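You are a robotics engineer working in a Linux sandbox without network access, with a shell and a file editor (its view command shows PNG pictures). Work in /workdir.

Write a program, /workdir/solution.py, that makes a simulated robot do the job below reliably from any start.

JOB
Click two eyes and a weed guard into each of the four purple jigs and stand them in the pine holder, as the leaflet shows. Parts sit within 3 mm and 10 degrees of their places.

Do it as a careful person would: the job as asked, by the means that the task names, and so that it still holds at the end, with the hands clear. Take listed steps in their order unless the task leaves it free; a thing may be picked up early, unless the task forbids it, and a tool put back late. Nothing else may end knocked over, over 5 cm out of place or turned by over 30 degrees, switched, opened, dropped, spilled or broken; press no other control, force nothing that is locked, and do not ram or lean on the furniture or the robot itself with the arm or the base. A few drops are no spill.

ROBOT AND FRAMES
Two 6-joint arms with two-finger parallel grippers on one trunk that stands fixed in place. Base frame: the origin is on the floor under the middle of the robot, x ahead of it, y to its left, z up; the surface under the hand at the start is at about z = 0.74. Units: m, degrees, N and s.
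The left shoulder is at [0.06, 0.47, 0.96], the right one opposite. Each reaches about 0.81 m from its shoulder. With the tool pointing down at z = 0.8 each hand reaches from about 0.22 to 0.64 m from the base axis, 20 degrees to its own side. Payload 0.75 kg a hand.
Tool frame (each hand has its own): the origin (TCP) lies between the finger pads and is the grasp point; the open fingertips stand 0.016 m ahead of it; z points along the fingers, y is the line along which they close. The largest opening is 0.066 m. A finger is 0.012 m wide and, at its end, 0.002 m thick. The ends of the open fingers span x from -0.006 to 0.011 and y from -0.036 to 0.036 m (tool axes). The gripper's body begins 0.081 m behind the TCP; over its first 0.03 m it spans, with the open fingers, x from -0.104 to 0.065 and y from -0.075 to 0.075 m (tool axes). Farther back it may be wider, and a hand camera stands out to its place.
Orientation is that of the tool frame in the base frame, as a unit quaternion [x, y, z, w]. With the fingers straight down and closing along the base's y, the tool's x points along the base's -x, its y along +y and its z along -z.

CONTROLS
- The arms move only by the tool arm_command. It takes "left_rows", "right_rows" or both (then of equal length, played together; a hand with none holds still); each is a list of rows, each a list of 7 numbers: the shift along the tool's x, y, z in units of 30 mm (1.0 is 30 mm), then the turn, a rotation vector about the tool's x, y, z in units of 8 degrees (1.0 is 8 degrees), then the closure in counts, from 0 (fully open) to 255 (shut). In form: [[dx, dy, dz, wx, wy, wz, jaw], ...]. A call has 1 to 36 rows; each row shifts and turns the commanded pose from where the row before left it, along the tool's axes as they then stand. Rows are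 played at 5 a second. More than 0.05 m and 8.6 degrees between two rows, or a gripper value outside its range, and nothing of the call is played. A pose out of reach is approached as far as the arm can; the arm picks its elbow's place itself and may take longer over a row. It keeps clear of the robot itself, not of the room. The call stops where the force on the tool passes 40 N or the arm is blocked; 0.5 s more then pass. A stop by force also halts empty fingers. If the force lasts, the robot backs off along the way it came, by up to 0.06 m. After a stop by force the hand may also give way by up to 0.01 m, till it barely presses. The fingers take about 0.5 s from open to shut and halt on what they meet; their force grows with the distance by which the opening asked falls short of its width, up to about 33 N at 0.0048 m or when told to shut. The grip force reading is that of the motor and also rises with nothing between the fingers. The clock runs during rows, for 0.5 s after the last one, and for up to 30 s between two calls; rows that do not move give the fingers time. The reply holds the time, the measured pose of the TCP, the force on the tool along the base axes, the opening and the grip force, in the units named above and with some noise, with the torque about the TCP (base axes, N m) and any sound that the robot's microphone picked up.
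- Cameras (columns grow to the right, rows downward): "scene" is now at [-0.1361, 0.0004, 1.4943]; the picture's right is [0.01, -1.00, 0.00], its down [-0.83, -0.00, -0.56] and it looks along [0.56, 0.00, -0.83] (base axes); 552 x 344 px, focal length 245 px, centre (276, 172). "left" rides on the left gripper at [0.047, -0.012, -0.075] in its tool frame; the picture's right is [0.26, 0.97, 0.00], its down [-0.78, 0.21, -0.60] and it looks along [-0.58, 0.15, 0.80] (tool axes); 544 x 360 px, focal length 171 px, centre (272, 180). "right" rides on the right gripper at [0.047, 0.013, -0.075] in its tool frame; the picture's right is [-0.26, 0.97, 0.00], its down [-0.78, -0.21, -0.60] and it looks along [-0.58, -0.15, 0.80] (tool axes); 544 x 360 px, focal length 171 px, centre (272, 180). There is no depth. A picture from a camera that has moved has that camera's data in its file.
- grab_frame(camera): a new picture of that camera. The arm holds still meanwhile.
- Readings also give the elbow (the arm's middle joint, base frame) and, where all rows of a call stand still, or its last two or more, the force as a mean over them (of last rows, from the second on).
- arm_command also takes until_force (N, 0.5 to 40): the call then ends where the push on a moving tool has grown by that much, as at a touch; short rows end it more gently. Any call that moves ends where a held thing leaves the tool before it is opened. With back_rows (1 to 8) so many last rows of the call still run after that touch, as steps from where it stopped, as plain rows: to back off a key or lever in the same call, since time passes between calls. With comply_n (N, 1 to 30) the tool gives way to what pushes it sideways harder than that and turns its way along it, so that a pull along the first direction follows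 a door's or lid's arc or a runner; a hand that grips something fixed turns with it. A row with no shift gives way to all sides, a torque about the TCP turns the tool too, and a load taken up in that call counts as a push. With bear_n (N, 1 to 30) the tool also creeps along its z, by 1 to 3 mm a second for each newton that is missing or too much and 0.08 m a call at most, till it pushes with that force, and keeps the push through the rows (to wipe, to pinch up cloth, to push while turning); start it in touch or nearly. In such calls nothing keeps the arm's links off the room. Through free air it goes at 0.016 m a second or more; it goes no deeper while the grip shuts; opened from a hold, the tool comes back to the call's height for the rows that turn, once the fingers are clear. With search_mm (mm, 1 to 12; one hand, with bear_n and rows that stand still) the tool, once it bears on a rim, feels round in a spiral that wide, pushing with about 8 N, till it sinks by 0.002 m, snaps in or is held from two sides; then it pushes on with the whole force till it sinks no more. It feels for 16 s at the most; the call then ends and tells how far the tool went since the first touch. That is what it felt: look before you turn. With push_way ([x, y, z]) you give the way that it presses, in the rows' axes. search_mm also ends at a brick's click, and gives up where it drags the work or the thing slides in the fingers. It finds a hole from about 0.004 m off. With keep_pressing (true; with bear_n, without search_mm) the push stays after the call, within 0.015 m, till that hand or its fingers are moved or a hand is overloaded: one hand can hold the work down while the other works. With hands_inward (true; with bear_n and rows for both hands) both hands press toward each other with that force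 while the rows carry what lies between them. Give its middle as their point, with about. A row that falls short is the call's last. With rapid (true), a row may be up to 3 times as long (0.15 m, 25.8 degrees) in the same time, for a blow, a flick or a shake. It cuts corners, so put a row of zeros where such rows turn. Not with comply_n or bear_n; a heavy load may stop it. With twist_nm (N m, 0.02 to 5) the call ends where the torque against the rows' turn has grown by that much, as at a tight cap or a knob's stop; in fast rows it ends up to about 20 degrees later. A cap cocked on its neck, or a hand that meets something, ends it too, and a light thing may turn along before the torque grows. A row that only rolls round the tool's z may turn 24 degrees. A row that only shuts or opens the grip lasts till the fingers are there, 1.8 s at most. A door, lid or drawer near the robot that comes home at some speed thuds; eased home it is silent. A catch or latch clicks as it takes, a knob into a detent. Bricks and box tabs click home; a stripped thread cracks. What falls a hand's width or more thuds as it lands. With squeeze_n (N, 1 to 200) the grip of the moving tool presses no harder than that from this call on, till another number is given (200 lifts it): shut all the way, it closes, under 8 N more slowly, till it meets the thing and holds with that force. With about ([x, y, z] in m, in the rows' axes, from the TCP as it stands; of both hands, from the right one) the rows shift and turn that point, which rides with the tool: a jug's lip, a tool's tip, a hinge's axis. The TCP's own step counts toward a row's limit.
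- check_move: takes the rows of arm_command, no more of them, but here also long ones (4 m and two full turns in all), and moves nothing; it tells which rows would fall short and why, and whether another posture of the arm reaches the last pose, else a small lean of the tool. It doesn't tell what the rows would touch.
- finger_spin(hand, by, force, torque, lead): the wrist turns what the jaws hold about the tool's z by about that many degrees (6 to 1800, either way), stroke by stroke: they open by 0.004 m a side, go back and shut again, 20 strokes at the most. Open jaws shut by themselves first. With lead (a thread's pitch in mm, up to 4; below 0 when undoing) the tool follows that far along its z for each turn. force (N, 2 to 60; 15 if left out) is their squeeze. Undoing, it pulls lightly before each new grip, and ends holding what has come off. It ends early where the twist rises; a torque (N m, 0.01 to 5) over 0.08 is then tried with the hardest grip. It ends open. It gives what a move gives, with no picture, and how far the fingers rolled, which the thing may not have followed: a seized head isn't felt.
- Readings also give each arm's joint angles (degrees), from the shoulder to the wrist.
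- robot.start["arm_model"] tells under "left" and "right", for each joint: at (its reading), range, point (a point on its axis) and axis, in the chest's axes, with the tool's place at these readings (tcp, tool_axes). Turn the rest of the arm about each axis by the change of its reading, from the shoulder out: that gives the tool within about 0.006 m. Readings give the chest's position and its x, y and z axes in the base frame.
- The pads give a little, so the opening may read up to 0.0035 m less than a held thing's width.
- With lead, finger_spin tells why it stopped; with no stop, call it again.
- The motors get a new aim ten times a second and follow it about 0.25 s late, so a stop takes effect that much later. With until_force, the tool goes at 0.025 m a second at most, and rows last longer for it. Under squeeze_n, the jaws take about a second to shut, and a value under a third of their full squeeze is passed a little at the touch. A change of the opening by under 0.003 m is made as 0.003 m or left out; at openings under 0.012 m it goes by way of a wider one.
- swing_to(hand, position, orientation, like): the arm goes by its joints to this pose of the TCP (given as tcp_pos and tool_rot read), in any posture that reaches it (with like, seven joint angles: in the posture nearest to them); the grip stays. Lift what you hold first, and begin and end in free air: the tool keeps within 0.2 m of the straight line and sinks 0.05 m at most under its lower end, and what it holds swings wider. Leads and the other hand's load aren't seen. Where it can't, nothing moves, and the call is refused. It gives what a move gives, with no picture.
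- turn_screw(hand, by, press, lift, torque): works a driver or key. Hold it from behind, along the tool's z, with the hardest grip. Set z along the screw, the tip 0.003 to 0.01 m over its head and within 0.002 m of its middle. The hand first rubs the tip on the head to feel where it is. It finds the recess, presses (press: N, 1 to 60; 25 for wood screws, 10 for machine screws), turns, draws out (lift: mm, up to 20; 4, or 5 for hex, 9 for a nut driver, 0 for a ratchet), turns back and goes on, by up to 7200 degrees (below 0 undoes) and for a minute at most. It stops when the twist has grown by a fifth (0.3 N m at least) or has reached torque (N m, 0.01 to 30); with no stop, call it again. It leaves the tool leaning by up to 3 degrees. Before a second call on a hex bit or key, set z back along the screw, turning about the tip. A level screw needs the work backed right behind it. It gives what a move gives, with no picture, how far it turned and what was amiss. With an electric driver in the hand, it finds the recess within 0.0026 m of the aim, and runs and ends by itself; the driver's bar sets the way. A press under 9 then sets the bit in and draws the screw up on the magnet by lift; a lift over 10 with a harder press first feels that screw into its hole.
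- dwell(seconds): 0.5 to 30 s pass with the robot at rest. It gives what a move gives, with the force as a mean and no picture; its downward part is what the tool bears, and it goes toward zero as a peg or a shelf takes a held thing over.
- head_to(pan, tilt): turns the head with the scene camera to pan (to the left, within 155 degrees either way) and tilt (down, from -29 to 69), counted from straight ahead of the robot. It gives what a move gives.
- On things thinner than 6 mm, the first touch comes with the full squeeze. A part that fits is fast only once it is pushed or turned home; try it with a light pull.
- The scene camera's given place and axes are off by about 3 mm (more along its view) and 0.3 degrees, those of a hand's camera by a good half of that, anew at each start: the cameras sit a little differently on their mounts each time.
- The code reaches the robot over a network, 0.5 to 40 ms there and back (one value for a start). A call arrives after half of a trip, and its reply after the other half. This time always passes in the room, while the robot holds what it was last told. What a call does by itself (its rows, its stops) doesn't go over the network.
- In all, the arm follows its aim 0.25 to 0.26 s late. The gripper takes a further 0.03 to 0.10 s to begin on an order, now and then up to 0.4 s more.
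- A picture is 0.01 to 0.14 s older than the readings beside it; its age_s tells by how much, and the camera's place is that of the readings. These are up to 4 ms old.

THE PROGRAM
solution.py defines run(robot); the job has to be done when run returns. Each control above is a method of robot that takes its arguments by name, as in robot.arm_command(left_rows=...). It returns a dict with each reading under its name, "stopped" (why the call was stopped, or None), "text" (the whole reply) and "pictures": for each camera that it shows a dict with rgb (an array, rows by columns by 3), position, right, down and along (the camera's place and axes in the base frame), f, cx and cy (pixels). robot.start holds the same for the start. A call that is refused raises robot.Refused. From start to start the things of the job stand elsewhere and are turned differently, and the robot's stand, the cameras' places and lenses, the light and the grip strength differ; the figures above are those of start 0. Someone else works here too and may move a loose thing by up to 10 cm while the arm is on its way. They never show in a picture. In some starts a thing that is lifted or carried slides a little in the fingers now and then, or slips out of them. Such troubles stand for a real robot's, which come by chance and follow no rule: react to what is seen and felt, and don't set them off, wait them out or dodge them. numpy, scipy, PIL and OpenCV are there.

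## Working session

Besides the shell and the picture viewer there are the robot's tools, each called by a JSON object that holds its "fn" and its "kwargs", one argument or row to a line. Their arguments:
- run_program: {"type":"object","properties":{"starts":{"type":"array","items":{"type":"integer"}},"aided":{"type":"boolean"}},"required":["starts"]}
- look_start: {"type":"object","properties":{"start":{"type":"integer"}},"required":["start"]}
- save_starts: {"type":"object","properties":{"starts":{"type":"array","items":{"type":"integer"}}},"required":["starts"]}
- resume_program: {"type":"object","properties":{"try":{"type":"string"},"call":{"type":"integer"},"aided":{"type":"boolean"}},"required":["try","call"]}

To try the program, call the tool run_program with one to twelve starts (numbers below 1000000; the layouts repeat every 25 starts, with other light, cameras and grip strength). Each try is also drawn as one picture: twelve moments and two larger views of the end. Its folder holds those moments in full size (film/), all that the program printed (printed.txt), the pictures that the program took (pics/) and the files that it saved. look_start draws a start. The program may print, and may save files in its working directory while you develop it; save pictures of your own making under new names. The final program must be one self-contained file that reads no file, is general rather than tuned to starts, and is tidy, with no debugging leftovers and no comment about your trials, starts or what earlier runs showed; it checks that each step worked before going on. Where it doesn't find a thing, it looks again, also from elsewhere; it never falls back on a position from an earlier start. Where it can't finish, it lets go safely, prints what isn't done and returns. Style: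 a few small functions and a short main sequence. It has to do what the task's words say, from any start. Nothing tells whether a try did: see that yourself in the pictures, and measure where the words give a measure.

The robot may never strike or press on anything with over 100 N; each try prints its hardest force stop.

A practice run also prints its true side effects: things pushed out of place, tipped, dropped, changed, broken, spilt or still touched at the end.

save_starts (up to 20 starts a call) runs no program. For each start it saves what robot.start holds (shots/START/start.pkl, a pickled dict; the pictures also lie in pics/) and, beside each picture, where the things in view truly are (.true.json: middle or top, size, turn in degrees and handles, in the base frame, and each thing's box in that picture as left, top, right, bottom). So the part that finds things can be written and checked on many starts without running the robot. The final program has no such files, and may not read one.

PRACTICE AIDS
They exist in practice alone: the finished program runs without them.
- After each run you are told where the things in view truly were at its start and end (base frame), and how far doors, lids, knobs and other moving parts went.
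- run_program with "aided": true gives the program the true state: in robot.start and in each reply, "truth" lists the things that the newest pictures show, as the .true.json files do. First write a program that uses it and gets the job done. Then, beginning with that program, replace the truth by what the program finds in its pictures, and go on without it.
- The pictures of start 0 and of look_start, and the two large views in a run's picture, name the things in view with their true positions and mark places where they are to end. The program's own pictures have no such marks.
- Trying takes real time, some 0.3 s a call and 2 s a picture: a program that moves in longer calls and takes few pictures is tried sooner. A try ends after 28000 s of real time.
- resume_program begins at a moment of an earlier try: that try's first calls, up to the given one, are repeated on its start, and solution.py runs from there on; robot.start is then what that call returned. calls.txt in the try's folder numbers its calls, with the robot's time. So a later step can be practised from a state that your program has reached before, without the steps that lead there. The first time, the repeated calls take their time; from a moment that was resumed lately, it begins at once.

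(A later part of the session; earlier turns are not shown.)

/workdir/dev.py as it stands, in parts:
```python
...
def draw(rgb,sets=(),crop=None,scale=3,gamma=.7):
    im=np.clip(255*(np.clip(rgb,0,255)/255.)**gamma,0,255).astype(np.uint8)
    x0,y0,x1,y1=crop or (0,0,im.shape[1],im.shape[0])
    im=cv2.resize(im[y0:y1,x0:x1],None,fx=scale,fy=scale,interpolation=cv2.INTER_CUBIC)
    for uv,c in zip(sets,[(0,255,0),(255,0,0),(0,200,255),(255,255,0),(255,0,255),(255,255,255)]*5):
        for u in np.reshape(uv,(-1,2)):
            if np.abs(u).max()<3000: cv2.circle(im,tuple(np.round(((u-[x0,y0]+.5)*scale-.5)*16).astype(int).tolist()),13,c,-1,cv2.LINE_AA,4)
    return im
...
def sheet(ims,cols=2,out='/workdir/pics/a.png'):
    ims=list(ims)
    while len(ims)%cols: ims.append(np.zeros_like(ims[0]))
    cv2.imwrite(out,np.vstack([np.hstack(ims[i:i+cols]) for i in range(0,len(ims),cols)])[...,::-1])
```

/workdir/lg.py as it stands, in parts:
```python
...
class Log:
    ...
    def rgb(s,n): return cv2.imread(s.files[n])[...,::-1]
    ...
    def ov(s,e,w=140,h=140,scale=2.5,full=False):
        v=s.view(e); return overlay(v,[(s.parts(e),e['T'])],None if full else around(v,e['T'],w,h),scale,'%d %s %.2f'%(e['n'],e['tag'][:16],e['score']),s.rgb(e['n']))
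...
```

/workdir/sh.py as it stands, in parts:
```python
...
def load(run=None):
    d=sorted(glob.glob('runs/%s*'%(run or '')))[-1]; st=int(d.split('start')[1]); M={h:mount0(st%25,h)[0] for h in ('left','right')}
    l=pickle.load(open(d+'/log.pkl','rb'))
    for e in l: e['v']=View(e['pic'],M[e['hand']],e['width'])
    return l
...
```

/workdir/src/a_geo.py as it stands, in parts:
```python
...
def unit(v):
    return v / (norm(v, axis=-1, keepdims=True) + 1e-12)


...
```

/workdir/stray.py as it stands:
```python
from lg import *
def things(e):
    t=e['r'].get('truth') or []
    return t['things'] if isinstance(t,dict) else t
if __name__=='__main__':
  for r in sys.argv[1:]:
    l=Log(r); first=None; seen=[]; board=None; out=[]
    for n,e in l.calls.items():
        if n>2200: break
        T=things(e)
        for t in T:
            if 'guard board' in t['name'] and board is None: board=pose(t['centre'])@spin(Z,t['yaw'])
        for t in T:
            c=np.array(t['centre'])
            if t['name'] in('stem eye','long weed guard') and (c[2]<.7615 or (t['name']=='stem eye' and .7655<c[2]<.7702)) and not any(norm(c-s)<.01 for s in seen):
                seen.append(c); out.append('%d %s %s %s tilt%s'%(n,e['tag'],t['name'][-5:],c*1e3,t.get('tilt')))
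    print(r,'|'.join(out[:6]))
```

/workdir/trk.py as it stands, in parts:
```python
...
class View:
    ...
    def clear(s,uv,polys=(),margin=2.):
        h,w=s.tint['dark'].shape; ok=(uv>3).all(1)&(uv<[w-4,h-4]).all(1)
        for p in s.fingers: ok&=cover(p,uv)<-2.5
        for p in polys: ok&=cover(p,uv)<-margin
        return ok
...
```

View /workdir/pics/a.png

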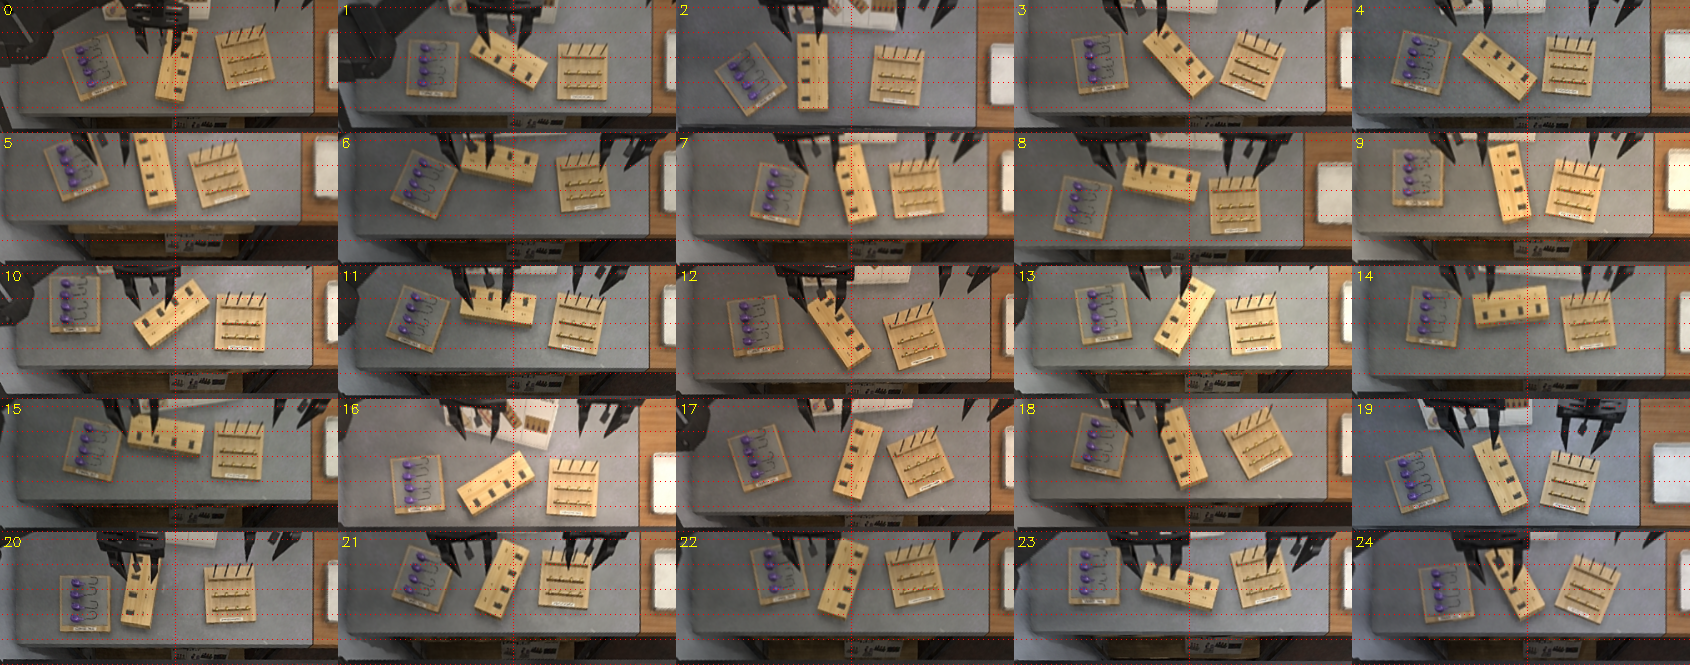

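```bash
cd /workdir; cat > /tmp/a35.py <<'E'
import sys; sys.path.insert(0,'/workdir')
from lg import *
l=Log('031_start113')
ims=[]
for e in l.looks:
    if 94<e['n']<150 and 'stray' in e['tag']:
        W=e['tool']@e['T']; c=(e['tool']@e['mount'])[:3,3]
        print(e['n'],e['fn'],'%.2f'%e['score'],(W[:3,3]*1e3).round(),(W[:3,2]*100).round(),'dist %.0f'%(norm(W[:3,3]-c)*1e3),'tool',(e['tool'][:3,3]*1e3).round(),(e['tool'][:3,2]*100).round())
        if len(ims)<12: ims.append(l.ov(e,100,75,4))
sheet(ims,4)
E
python /tmp/a35.py | head -24
```

```text
96 find 0.64 [ 428. -471.  733.] [-99. -13.   2.] dist 193 tool [ 450. -471.  841.] [-20.  -1. -98.]
99 find 0.62 [ 421. -498.  744.] [-97. -20. -12.] dist 151 tool [ 392. -488.  807.] [ 38.  20. -90.]
101 update 0.07 [ 420. -497.  744.] [-97. -20. -12.] dist 136 tool [ 389. -510.  784.] [ 48.  24. -84.]
101 update 0.56 [ 411. -499.  735.] [-98. -16. -13.] dist 142 tool [ 389. -510.  784.] [ 48.  24. -84.]
103 update 0.59 [ 408. -499.  736.] [-98. -17. -12.] dist 135 tool [ 377. -511.  776.] [ 50.  23. -83.]
105 update 0.47 [ 406. -497.  737.] [-98. -17. -12.] dist 112 tool [ 390. -507.  756.] [ 50.  23. -84.]
105 update 0.55 [ 406. -497.  736.] [-98. -12. -17.] dist 113 tool [ 390. -507.  756.] [ 50.  23. -84.]
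108 update 0.53 [ 406. -498.  737.] [-98. -17. -12.] dist 112 tool [ 388. -504.  757.] [ 50.  23. -84.]
117 find 0.63 [ 430. -474.  736.] [-95. -30.  -9.] dist 191 tool [ 449. -487.  843.] [-13.   9. -99.]
120 find 0.71 [ 422. -497.  741.] [-98. -19.  -5.] dist 153 tool [ 394. -499.  807.] [ 35.  29. -89.]
122 update 0.63 [ 420. -496.  740.] [-98. -19.  -6.] dist 139 tool [ 397. -512.  788.] [ 34.  27. -90.]
124 update 0.50 [ 417. -495.  740.] [-98. -19.  -5.] dist 113 tool [ 405. -505.  762.] [ 34.  26. -90.]
124 update 0.55 [ 416. -494.  734.] [-97. -22.  -5.] dist 120 tool [ 405. -505.  762.] [ 34.  26. -90.]
127 update 0.57 [ 416. -496.  740.] [-98. -19.  -5.] dist 113 tool [ 402. -503.  763.] [ 34.  26. -90.]
127 update 0.47 [ 417. -499.  747.] [-95. -27.  13.] dist 106 tool [ 402. -503.  763.] [ 34.  26. -90.]
135 find 0.63 [ 429. -472.  735.] [-98. -17.  -7.] dist 194 tool [ 450. -474.  845.] [-16.   2. -99.]
139 find 0.65 [ 422. -496.  738.] [-98. -17.  -8.] dist 154 tool [ 395. -504.  805.] [ 34.  38. -86.]
141 update 0.59 [ 419. -496.  738.] [-98. -17.  -9.] dist 137 tool [ 397. -517.  781.] [ 35.  39. -85.]
143 update 0.59 [ 416. -496.  739.] [-98. -18.  -8.] dist 114 tool [ 405. -507.  760.] [ 35.  39. -85.]
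145 update 0.71 [ 416. -496.  739.] [-98. -17.  -8.] dist 113 tool [ 401. -507.  760.] [ 35.  39. -85.]
```

View /workdir/pics/a.png

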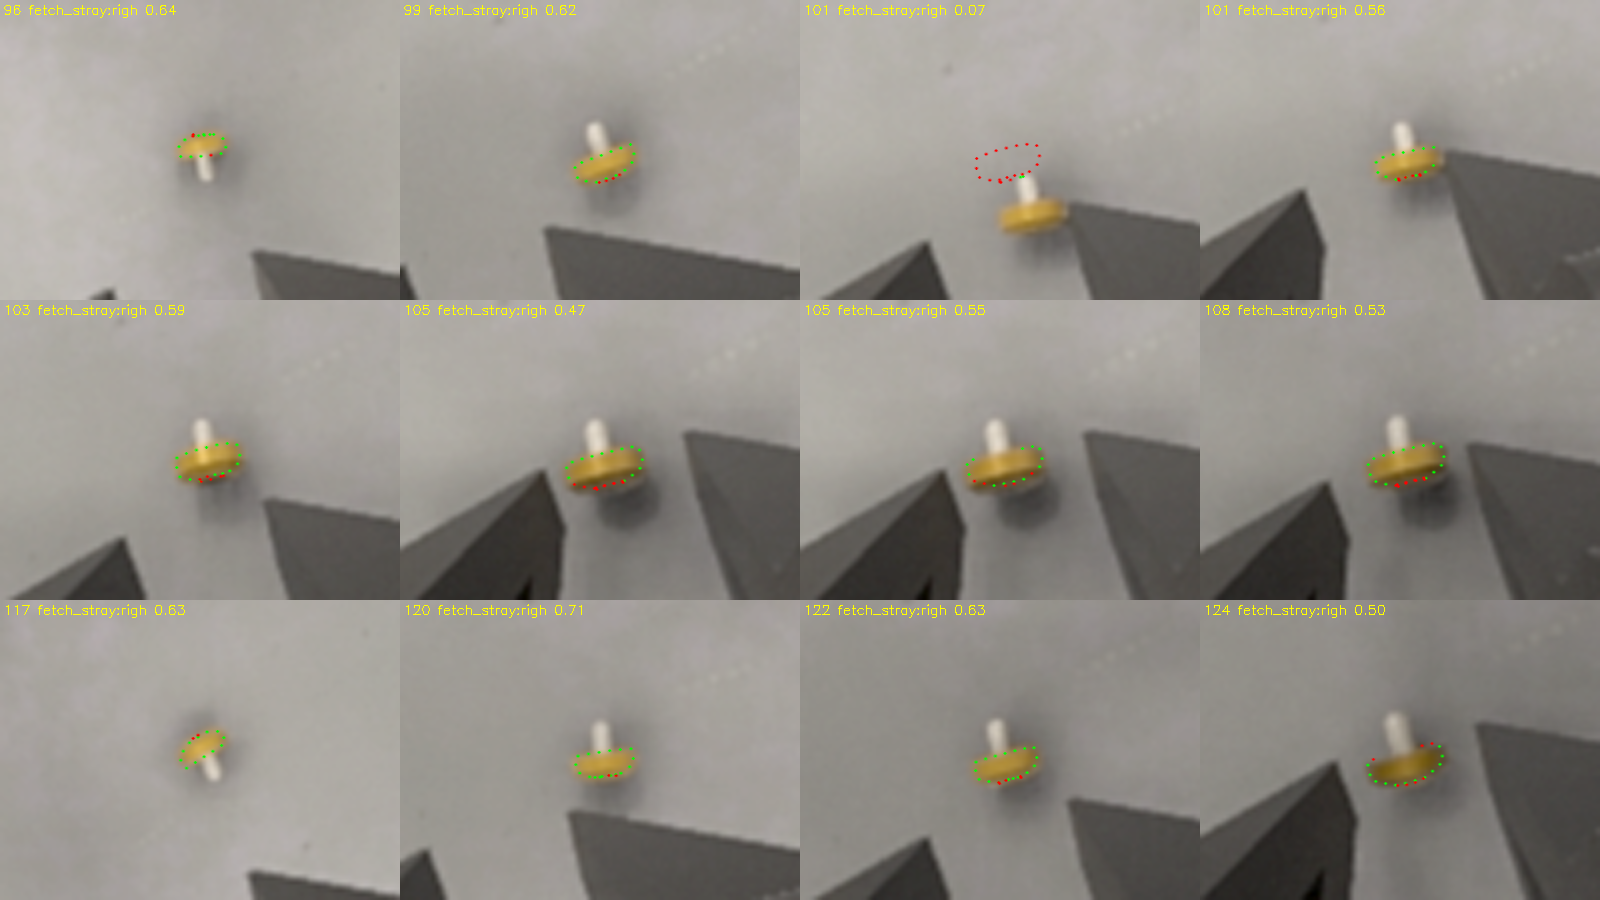

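```bash
cd /workdir; cat > /tmp/a36.py <<'E'
import sys; sys.path.insert(0,'/workdir')
from lg import *
for d in sorted(glob.glob('/workdir/runs/030*'))+sorted(glob.glob('/workdir/runs/027*'))[2:7]:
    r=os.path.basename(d); l=Log(r); z={}
    for e in l.looks:
        t=e['tag'].split(',')[0]
        if e['fn'] in('update','find') and t.split(':')[0] in('fetch_part','stand','fetch_jig'):
            z.setdefault((t[:13],e['hand'][0],e['fn'][0]),[]).append((e['tool']@e['T'])[2,3]*1e3-{'fetch_part':764,'stand':771,'fetch_jig':755}[t.split(':')[0]])
    print(r,' '.join('%s/%s%s %.0f..%.0f'%(k[0][6:9] if 'fetch' in k[0] else 'st',k[1],k[2],*np.percentile(v,[5,95])) for k,v in sorted(z.items())))
E
python /tmp/a36.py; python - <<'E'
import json
for t in json.load(open([f for f in __import__('glob').glob('/workdir/shots/0/**/*scene*.true.json',recursive=True)][0]))[:40] if 1 else []:
    if t['name'] not in ('stem eye','long weed guard'): print({k:v for k,v in t.items() if k!='box'})
E
```

```text
030_start47 jig/lf 10..13 jig/lu 10..11 par/rf -1..4 par/ru -0..4 st/lf 3..4 st/lu 3..4 st/rf -0..-0 st/ru -4..-2
030_start55 jig/lf 11..15 jig/lu 10..11 par/rf -7..2 par/ru -4..3 st/lf -4..4 st/lu -7..5
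030_start56 jig/lf 9..11 jig/lu 10..11 par/rf 0..2 par/ru 0..2 st/lf -1..-1 st/lu -2..-1 st/rf 2..2 st/ru 1..2
030_start60 jig/lf 7..11 jig/lu 10..11 par/rf 0..2 par/ru 1..2 st/lf -1..-1 st/lu -2..-1 st/rf -3..-3 st/ru -3..-2
030_start61 jig/lf 7..12 jig/lu 10..12 par/rf -2..1 par/ru -1..1 st/lf 2..4 st/lu 4..5 st/rf -3..-3 st/ru -3..-3
030_start62 jig/lf 11..14 jig/lu 11..12 par/rf -2..3 par/ru -1..3 st/lf 1..2 st/lu 1..2 st/rf 2..3 st/ru 1..3
030_start71 jig/lf 5..12 jig/lu 9..12 par/rf -2..2 par/ru -1..2 st/lf -7..-4 st/lu -8..-4
030_start72 jig/lf 10..13 jig/lu 10..11 par/rf -1..4 par/ru -1..3 st/lf 3..5 st/lu 3..4
027_start28 jig/lf 8..10 jig/lu 10..11 par/rf 1..3 par/ru 1..3 st/lf 1..6 st/lu 5..7 st/rf 2..2 st/ru 0..1
027_start29 jig/lf 9..12 jig/lu 11..12 par/rf -1..5 par/ru -1..4 st/lf 6..7 st/lu 6..8Traceback (most recent call last):
  File "/tmp/a36.py", line 4, in <module>
    r=os.path.basename(d); l=Log(r); z={}
                             ~~~^^^
  File "/workdir/lg.py", line 7, in __init__
    s.log,s.cl=pickle.load(open(s.dir+'/log.pkl','rb'))
                           ~~~~^^^^^^^^^^^^^^^^^^^^^^^
FileNotFoundError: [Errno 2] No such file or directory: '/workdir/runs/027_start31/log.pkl'
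Traceback (most recent call last):
  File "<stdin>", line 2, in <module>
KeyError: slice(None, 40, None)
```

```bash
cd /workdir; python - <<'E'
import json,glob
d=json.load(open(glob.glob('/workdir/shots/3/**/*scene*.true.json',recursive=True)[0]))
print(d.keys())
seen=set()
for t in d['things']:
    if t['name'] not in seen: print({k:v for k,v in t.items() if k!='box'})
    seen.add(t['name'])
E
ls runs/031_start109/pics | head -30
```

```text
dict_keys(['time_s', 'things'])
{'name': 'pine jig holder', 'centre': [0.477, 0.034, 0.756], 'size': [0.29, 0.115, 0.032], 'yaw': 42.0, 'tilt': 0, 'foot_top_z': [0.74, 0.772]}
{'name': 'musky jig', 'centre': [0.412, 0.337, 0.764], 'size': [0.104, 0.019, 0.038], 'yaw': -80.0, 'tilt': 90, 'foot_top_z': [0.755, 0.774]}
{'name': 'stem eye', 'centre': [0.423, -0.181, 0.763], 'size': [0.013, 0.013, 0.011], 'yaw': -111.0, 'tilt': 0, 'foot_top_z': [0.758, 0.769]}
{'name': 'long weed guard', 'centre': [0.542, -0.221, 0.785], 'size': [0.007, 0.007, 0.054], 'yaw': -111.0, 'tilt': 0, 'foot_top_z': [0.758, 0.812]}
{'name': 'eye and guard board', 'centre': [0.462, -0.26, 0.752], 'size': [0.2, 0.22, 0.024], 'yaw': -111.0, 'tilt': 0, 'foot_top_z': [0.74, 0.764]}
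000_left.json
000_left.png
000_right.json
000_right.png
000_scene.json
000_scene.png
006_scene.json
006_scene.png
008_left.json
008_left.png
012_left.json
012_left.png
014_left.json
014_left.png
016_left.json
016_left.png
020_left.json
020_left.png
025_left.json
025_left.png
029_right.json
029_right.png
031_right.json
031_right.png
033_right.json
033_right.png
037_right.json
037_right.png
042_right.json
042_right.png
```

```bash
cd /workdir; cat > /tmp/a37.py <<'E'
import sys; sys.path.insert(0,'/workdir')
from lg import *
res={}
for d in sorted(glob.glob('/workdir/runs/030*')):
    r=os.path.basename(d); l=Log(r); seq=[]; cur=None
    for e in l.log:
        if e['kind']=='note' and e['text']=='begin': cur=[]; seq.append((e['tag'],cur))
        elif e['kind']=='note' and e['text'].startswith(('push','width')): cur=None
        elif e['kind'] in('track','search') and cur is not None and e['fn'] in('find','update'):
            if e['fn']=='find': cur.clear()
            cur.append(e)
    for tag,c in seq:
        k=tag.split(':')[0]
        if len(c)<4 or k not in('fetch_part','take_over','fetch_jig'): continue
        a,b=c[1],c[-1]
        P=[(e['tool']@e['T'])[:3,3] for e in (a,b)]; C=[(e['tool']@e['mount'])[:3,3] for e in (a,b)]
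        u=[unit(p-q) for p,q in zip(P,C)]
        t=np.linalg.lstsq(np.c_[u[1],-u[0]],C[0]-C[1],rcond=None)[0][0]
        dr=P[1]-P[0]; dr-=u[0]*(dr@u[0])
        res.setdefault(k,[]).append(((t-norm(P[1]-C[1]))*1e3,np.degrees(np.arccos(u[0]@u[1])),norm(dr)*1e3,norm(C[1]-C[0])*1e3))
for k,v in res.items():
    print(k,len(v)); print(np.percentile(v,[5,25,50,75,95],axis=0).T)
E
python /tmp/a37.py
```

```text
fetch_jig 32
[[-14.2  -8.4   2.6   6.7  14.4]
 [  7.7   8.4   8.8   9.2  10.2]
 [  0.5   1.    1.9   2.6   2.9]
 [ 38.   39.6  41.   42.5  43.3]]
fetch_part 101
[[-34.1  -9.6  -5.1  12.3  17.6]
 [  4.5   5.6   6.7   7.3   8. ]
 [  0.7   1.3   1.9   2.4   3.2]
 [ 37.7  39.2  40.2  41.3  42.9]]
take_over 143
[[-54.4 -13.1   0.3   9.5  40.1]
 [  1.5   3.6   5.1   7.8  10.2]
 [  0.6   1.1   1.9   2.7   6. ]
 [ 34.6  38.1  39.5  40.7  43.3]]
```

```bash
cd /workdir; cat > /tmp/a38.py <<'E'
import sys; sys.path.insert(0,'/workdir')
from lg import *
from stray import things
ims=[]
for r,i in [('109',0),('112',0),('115',0),('118',0),('107',1),('105',8)]:
    l=Log('031_start'+r)
    ss=[e for e in l.looks if e['kind']=='search' and 'stray' in e['tag']]
    e=ss[i]; rgb=l.rgb(e['n']).astype(np.float32)
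    if r=='109': print(things(l.calls[e['n']])[0])
    R,G,B=np.moveaxis(cv2.GaussianBlur(rgb,(0,0),1),2,0)
    y=np.log((G+15)/(B+15))
    ims+= [draw(rgb,scale=1), np.repeat(np.clip(y*255,0,255).astype(np.uint8)[...,None],3,2)]
sheet(ims,4)
E
python /tmp/a38.py
```

```text
{'name': 'pine jig holder', 'centre': [0.519, 0.068, 0.756], 'size': [0.29, 0.115, 0.032], 'yaw': 12.0, 'tilt': 0, 'foot_top_z': [0.74, 0.772]}
```

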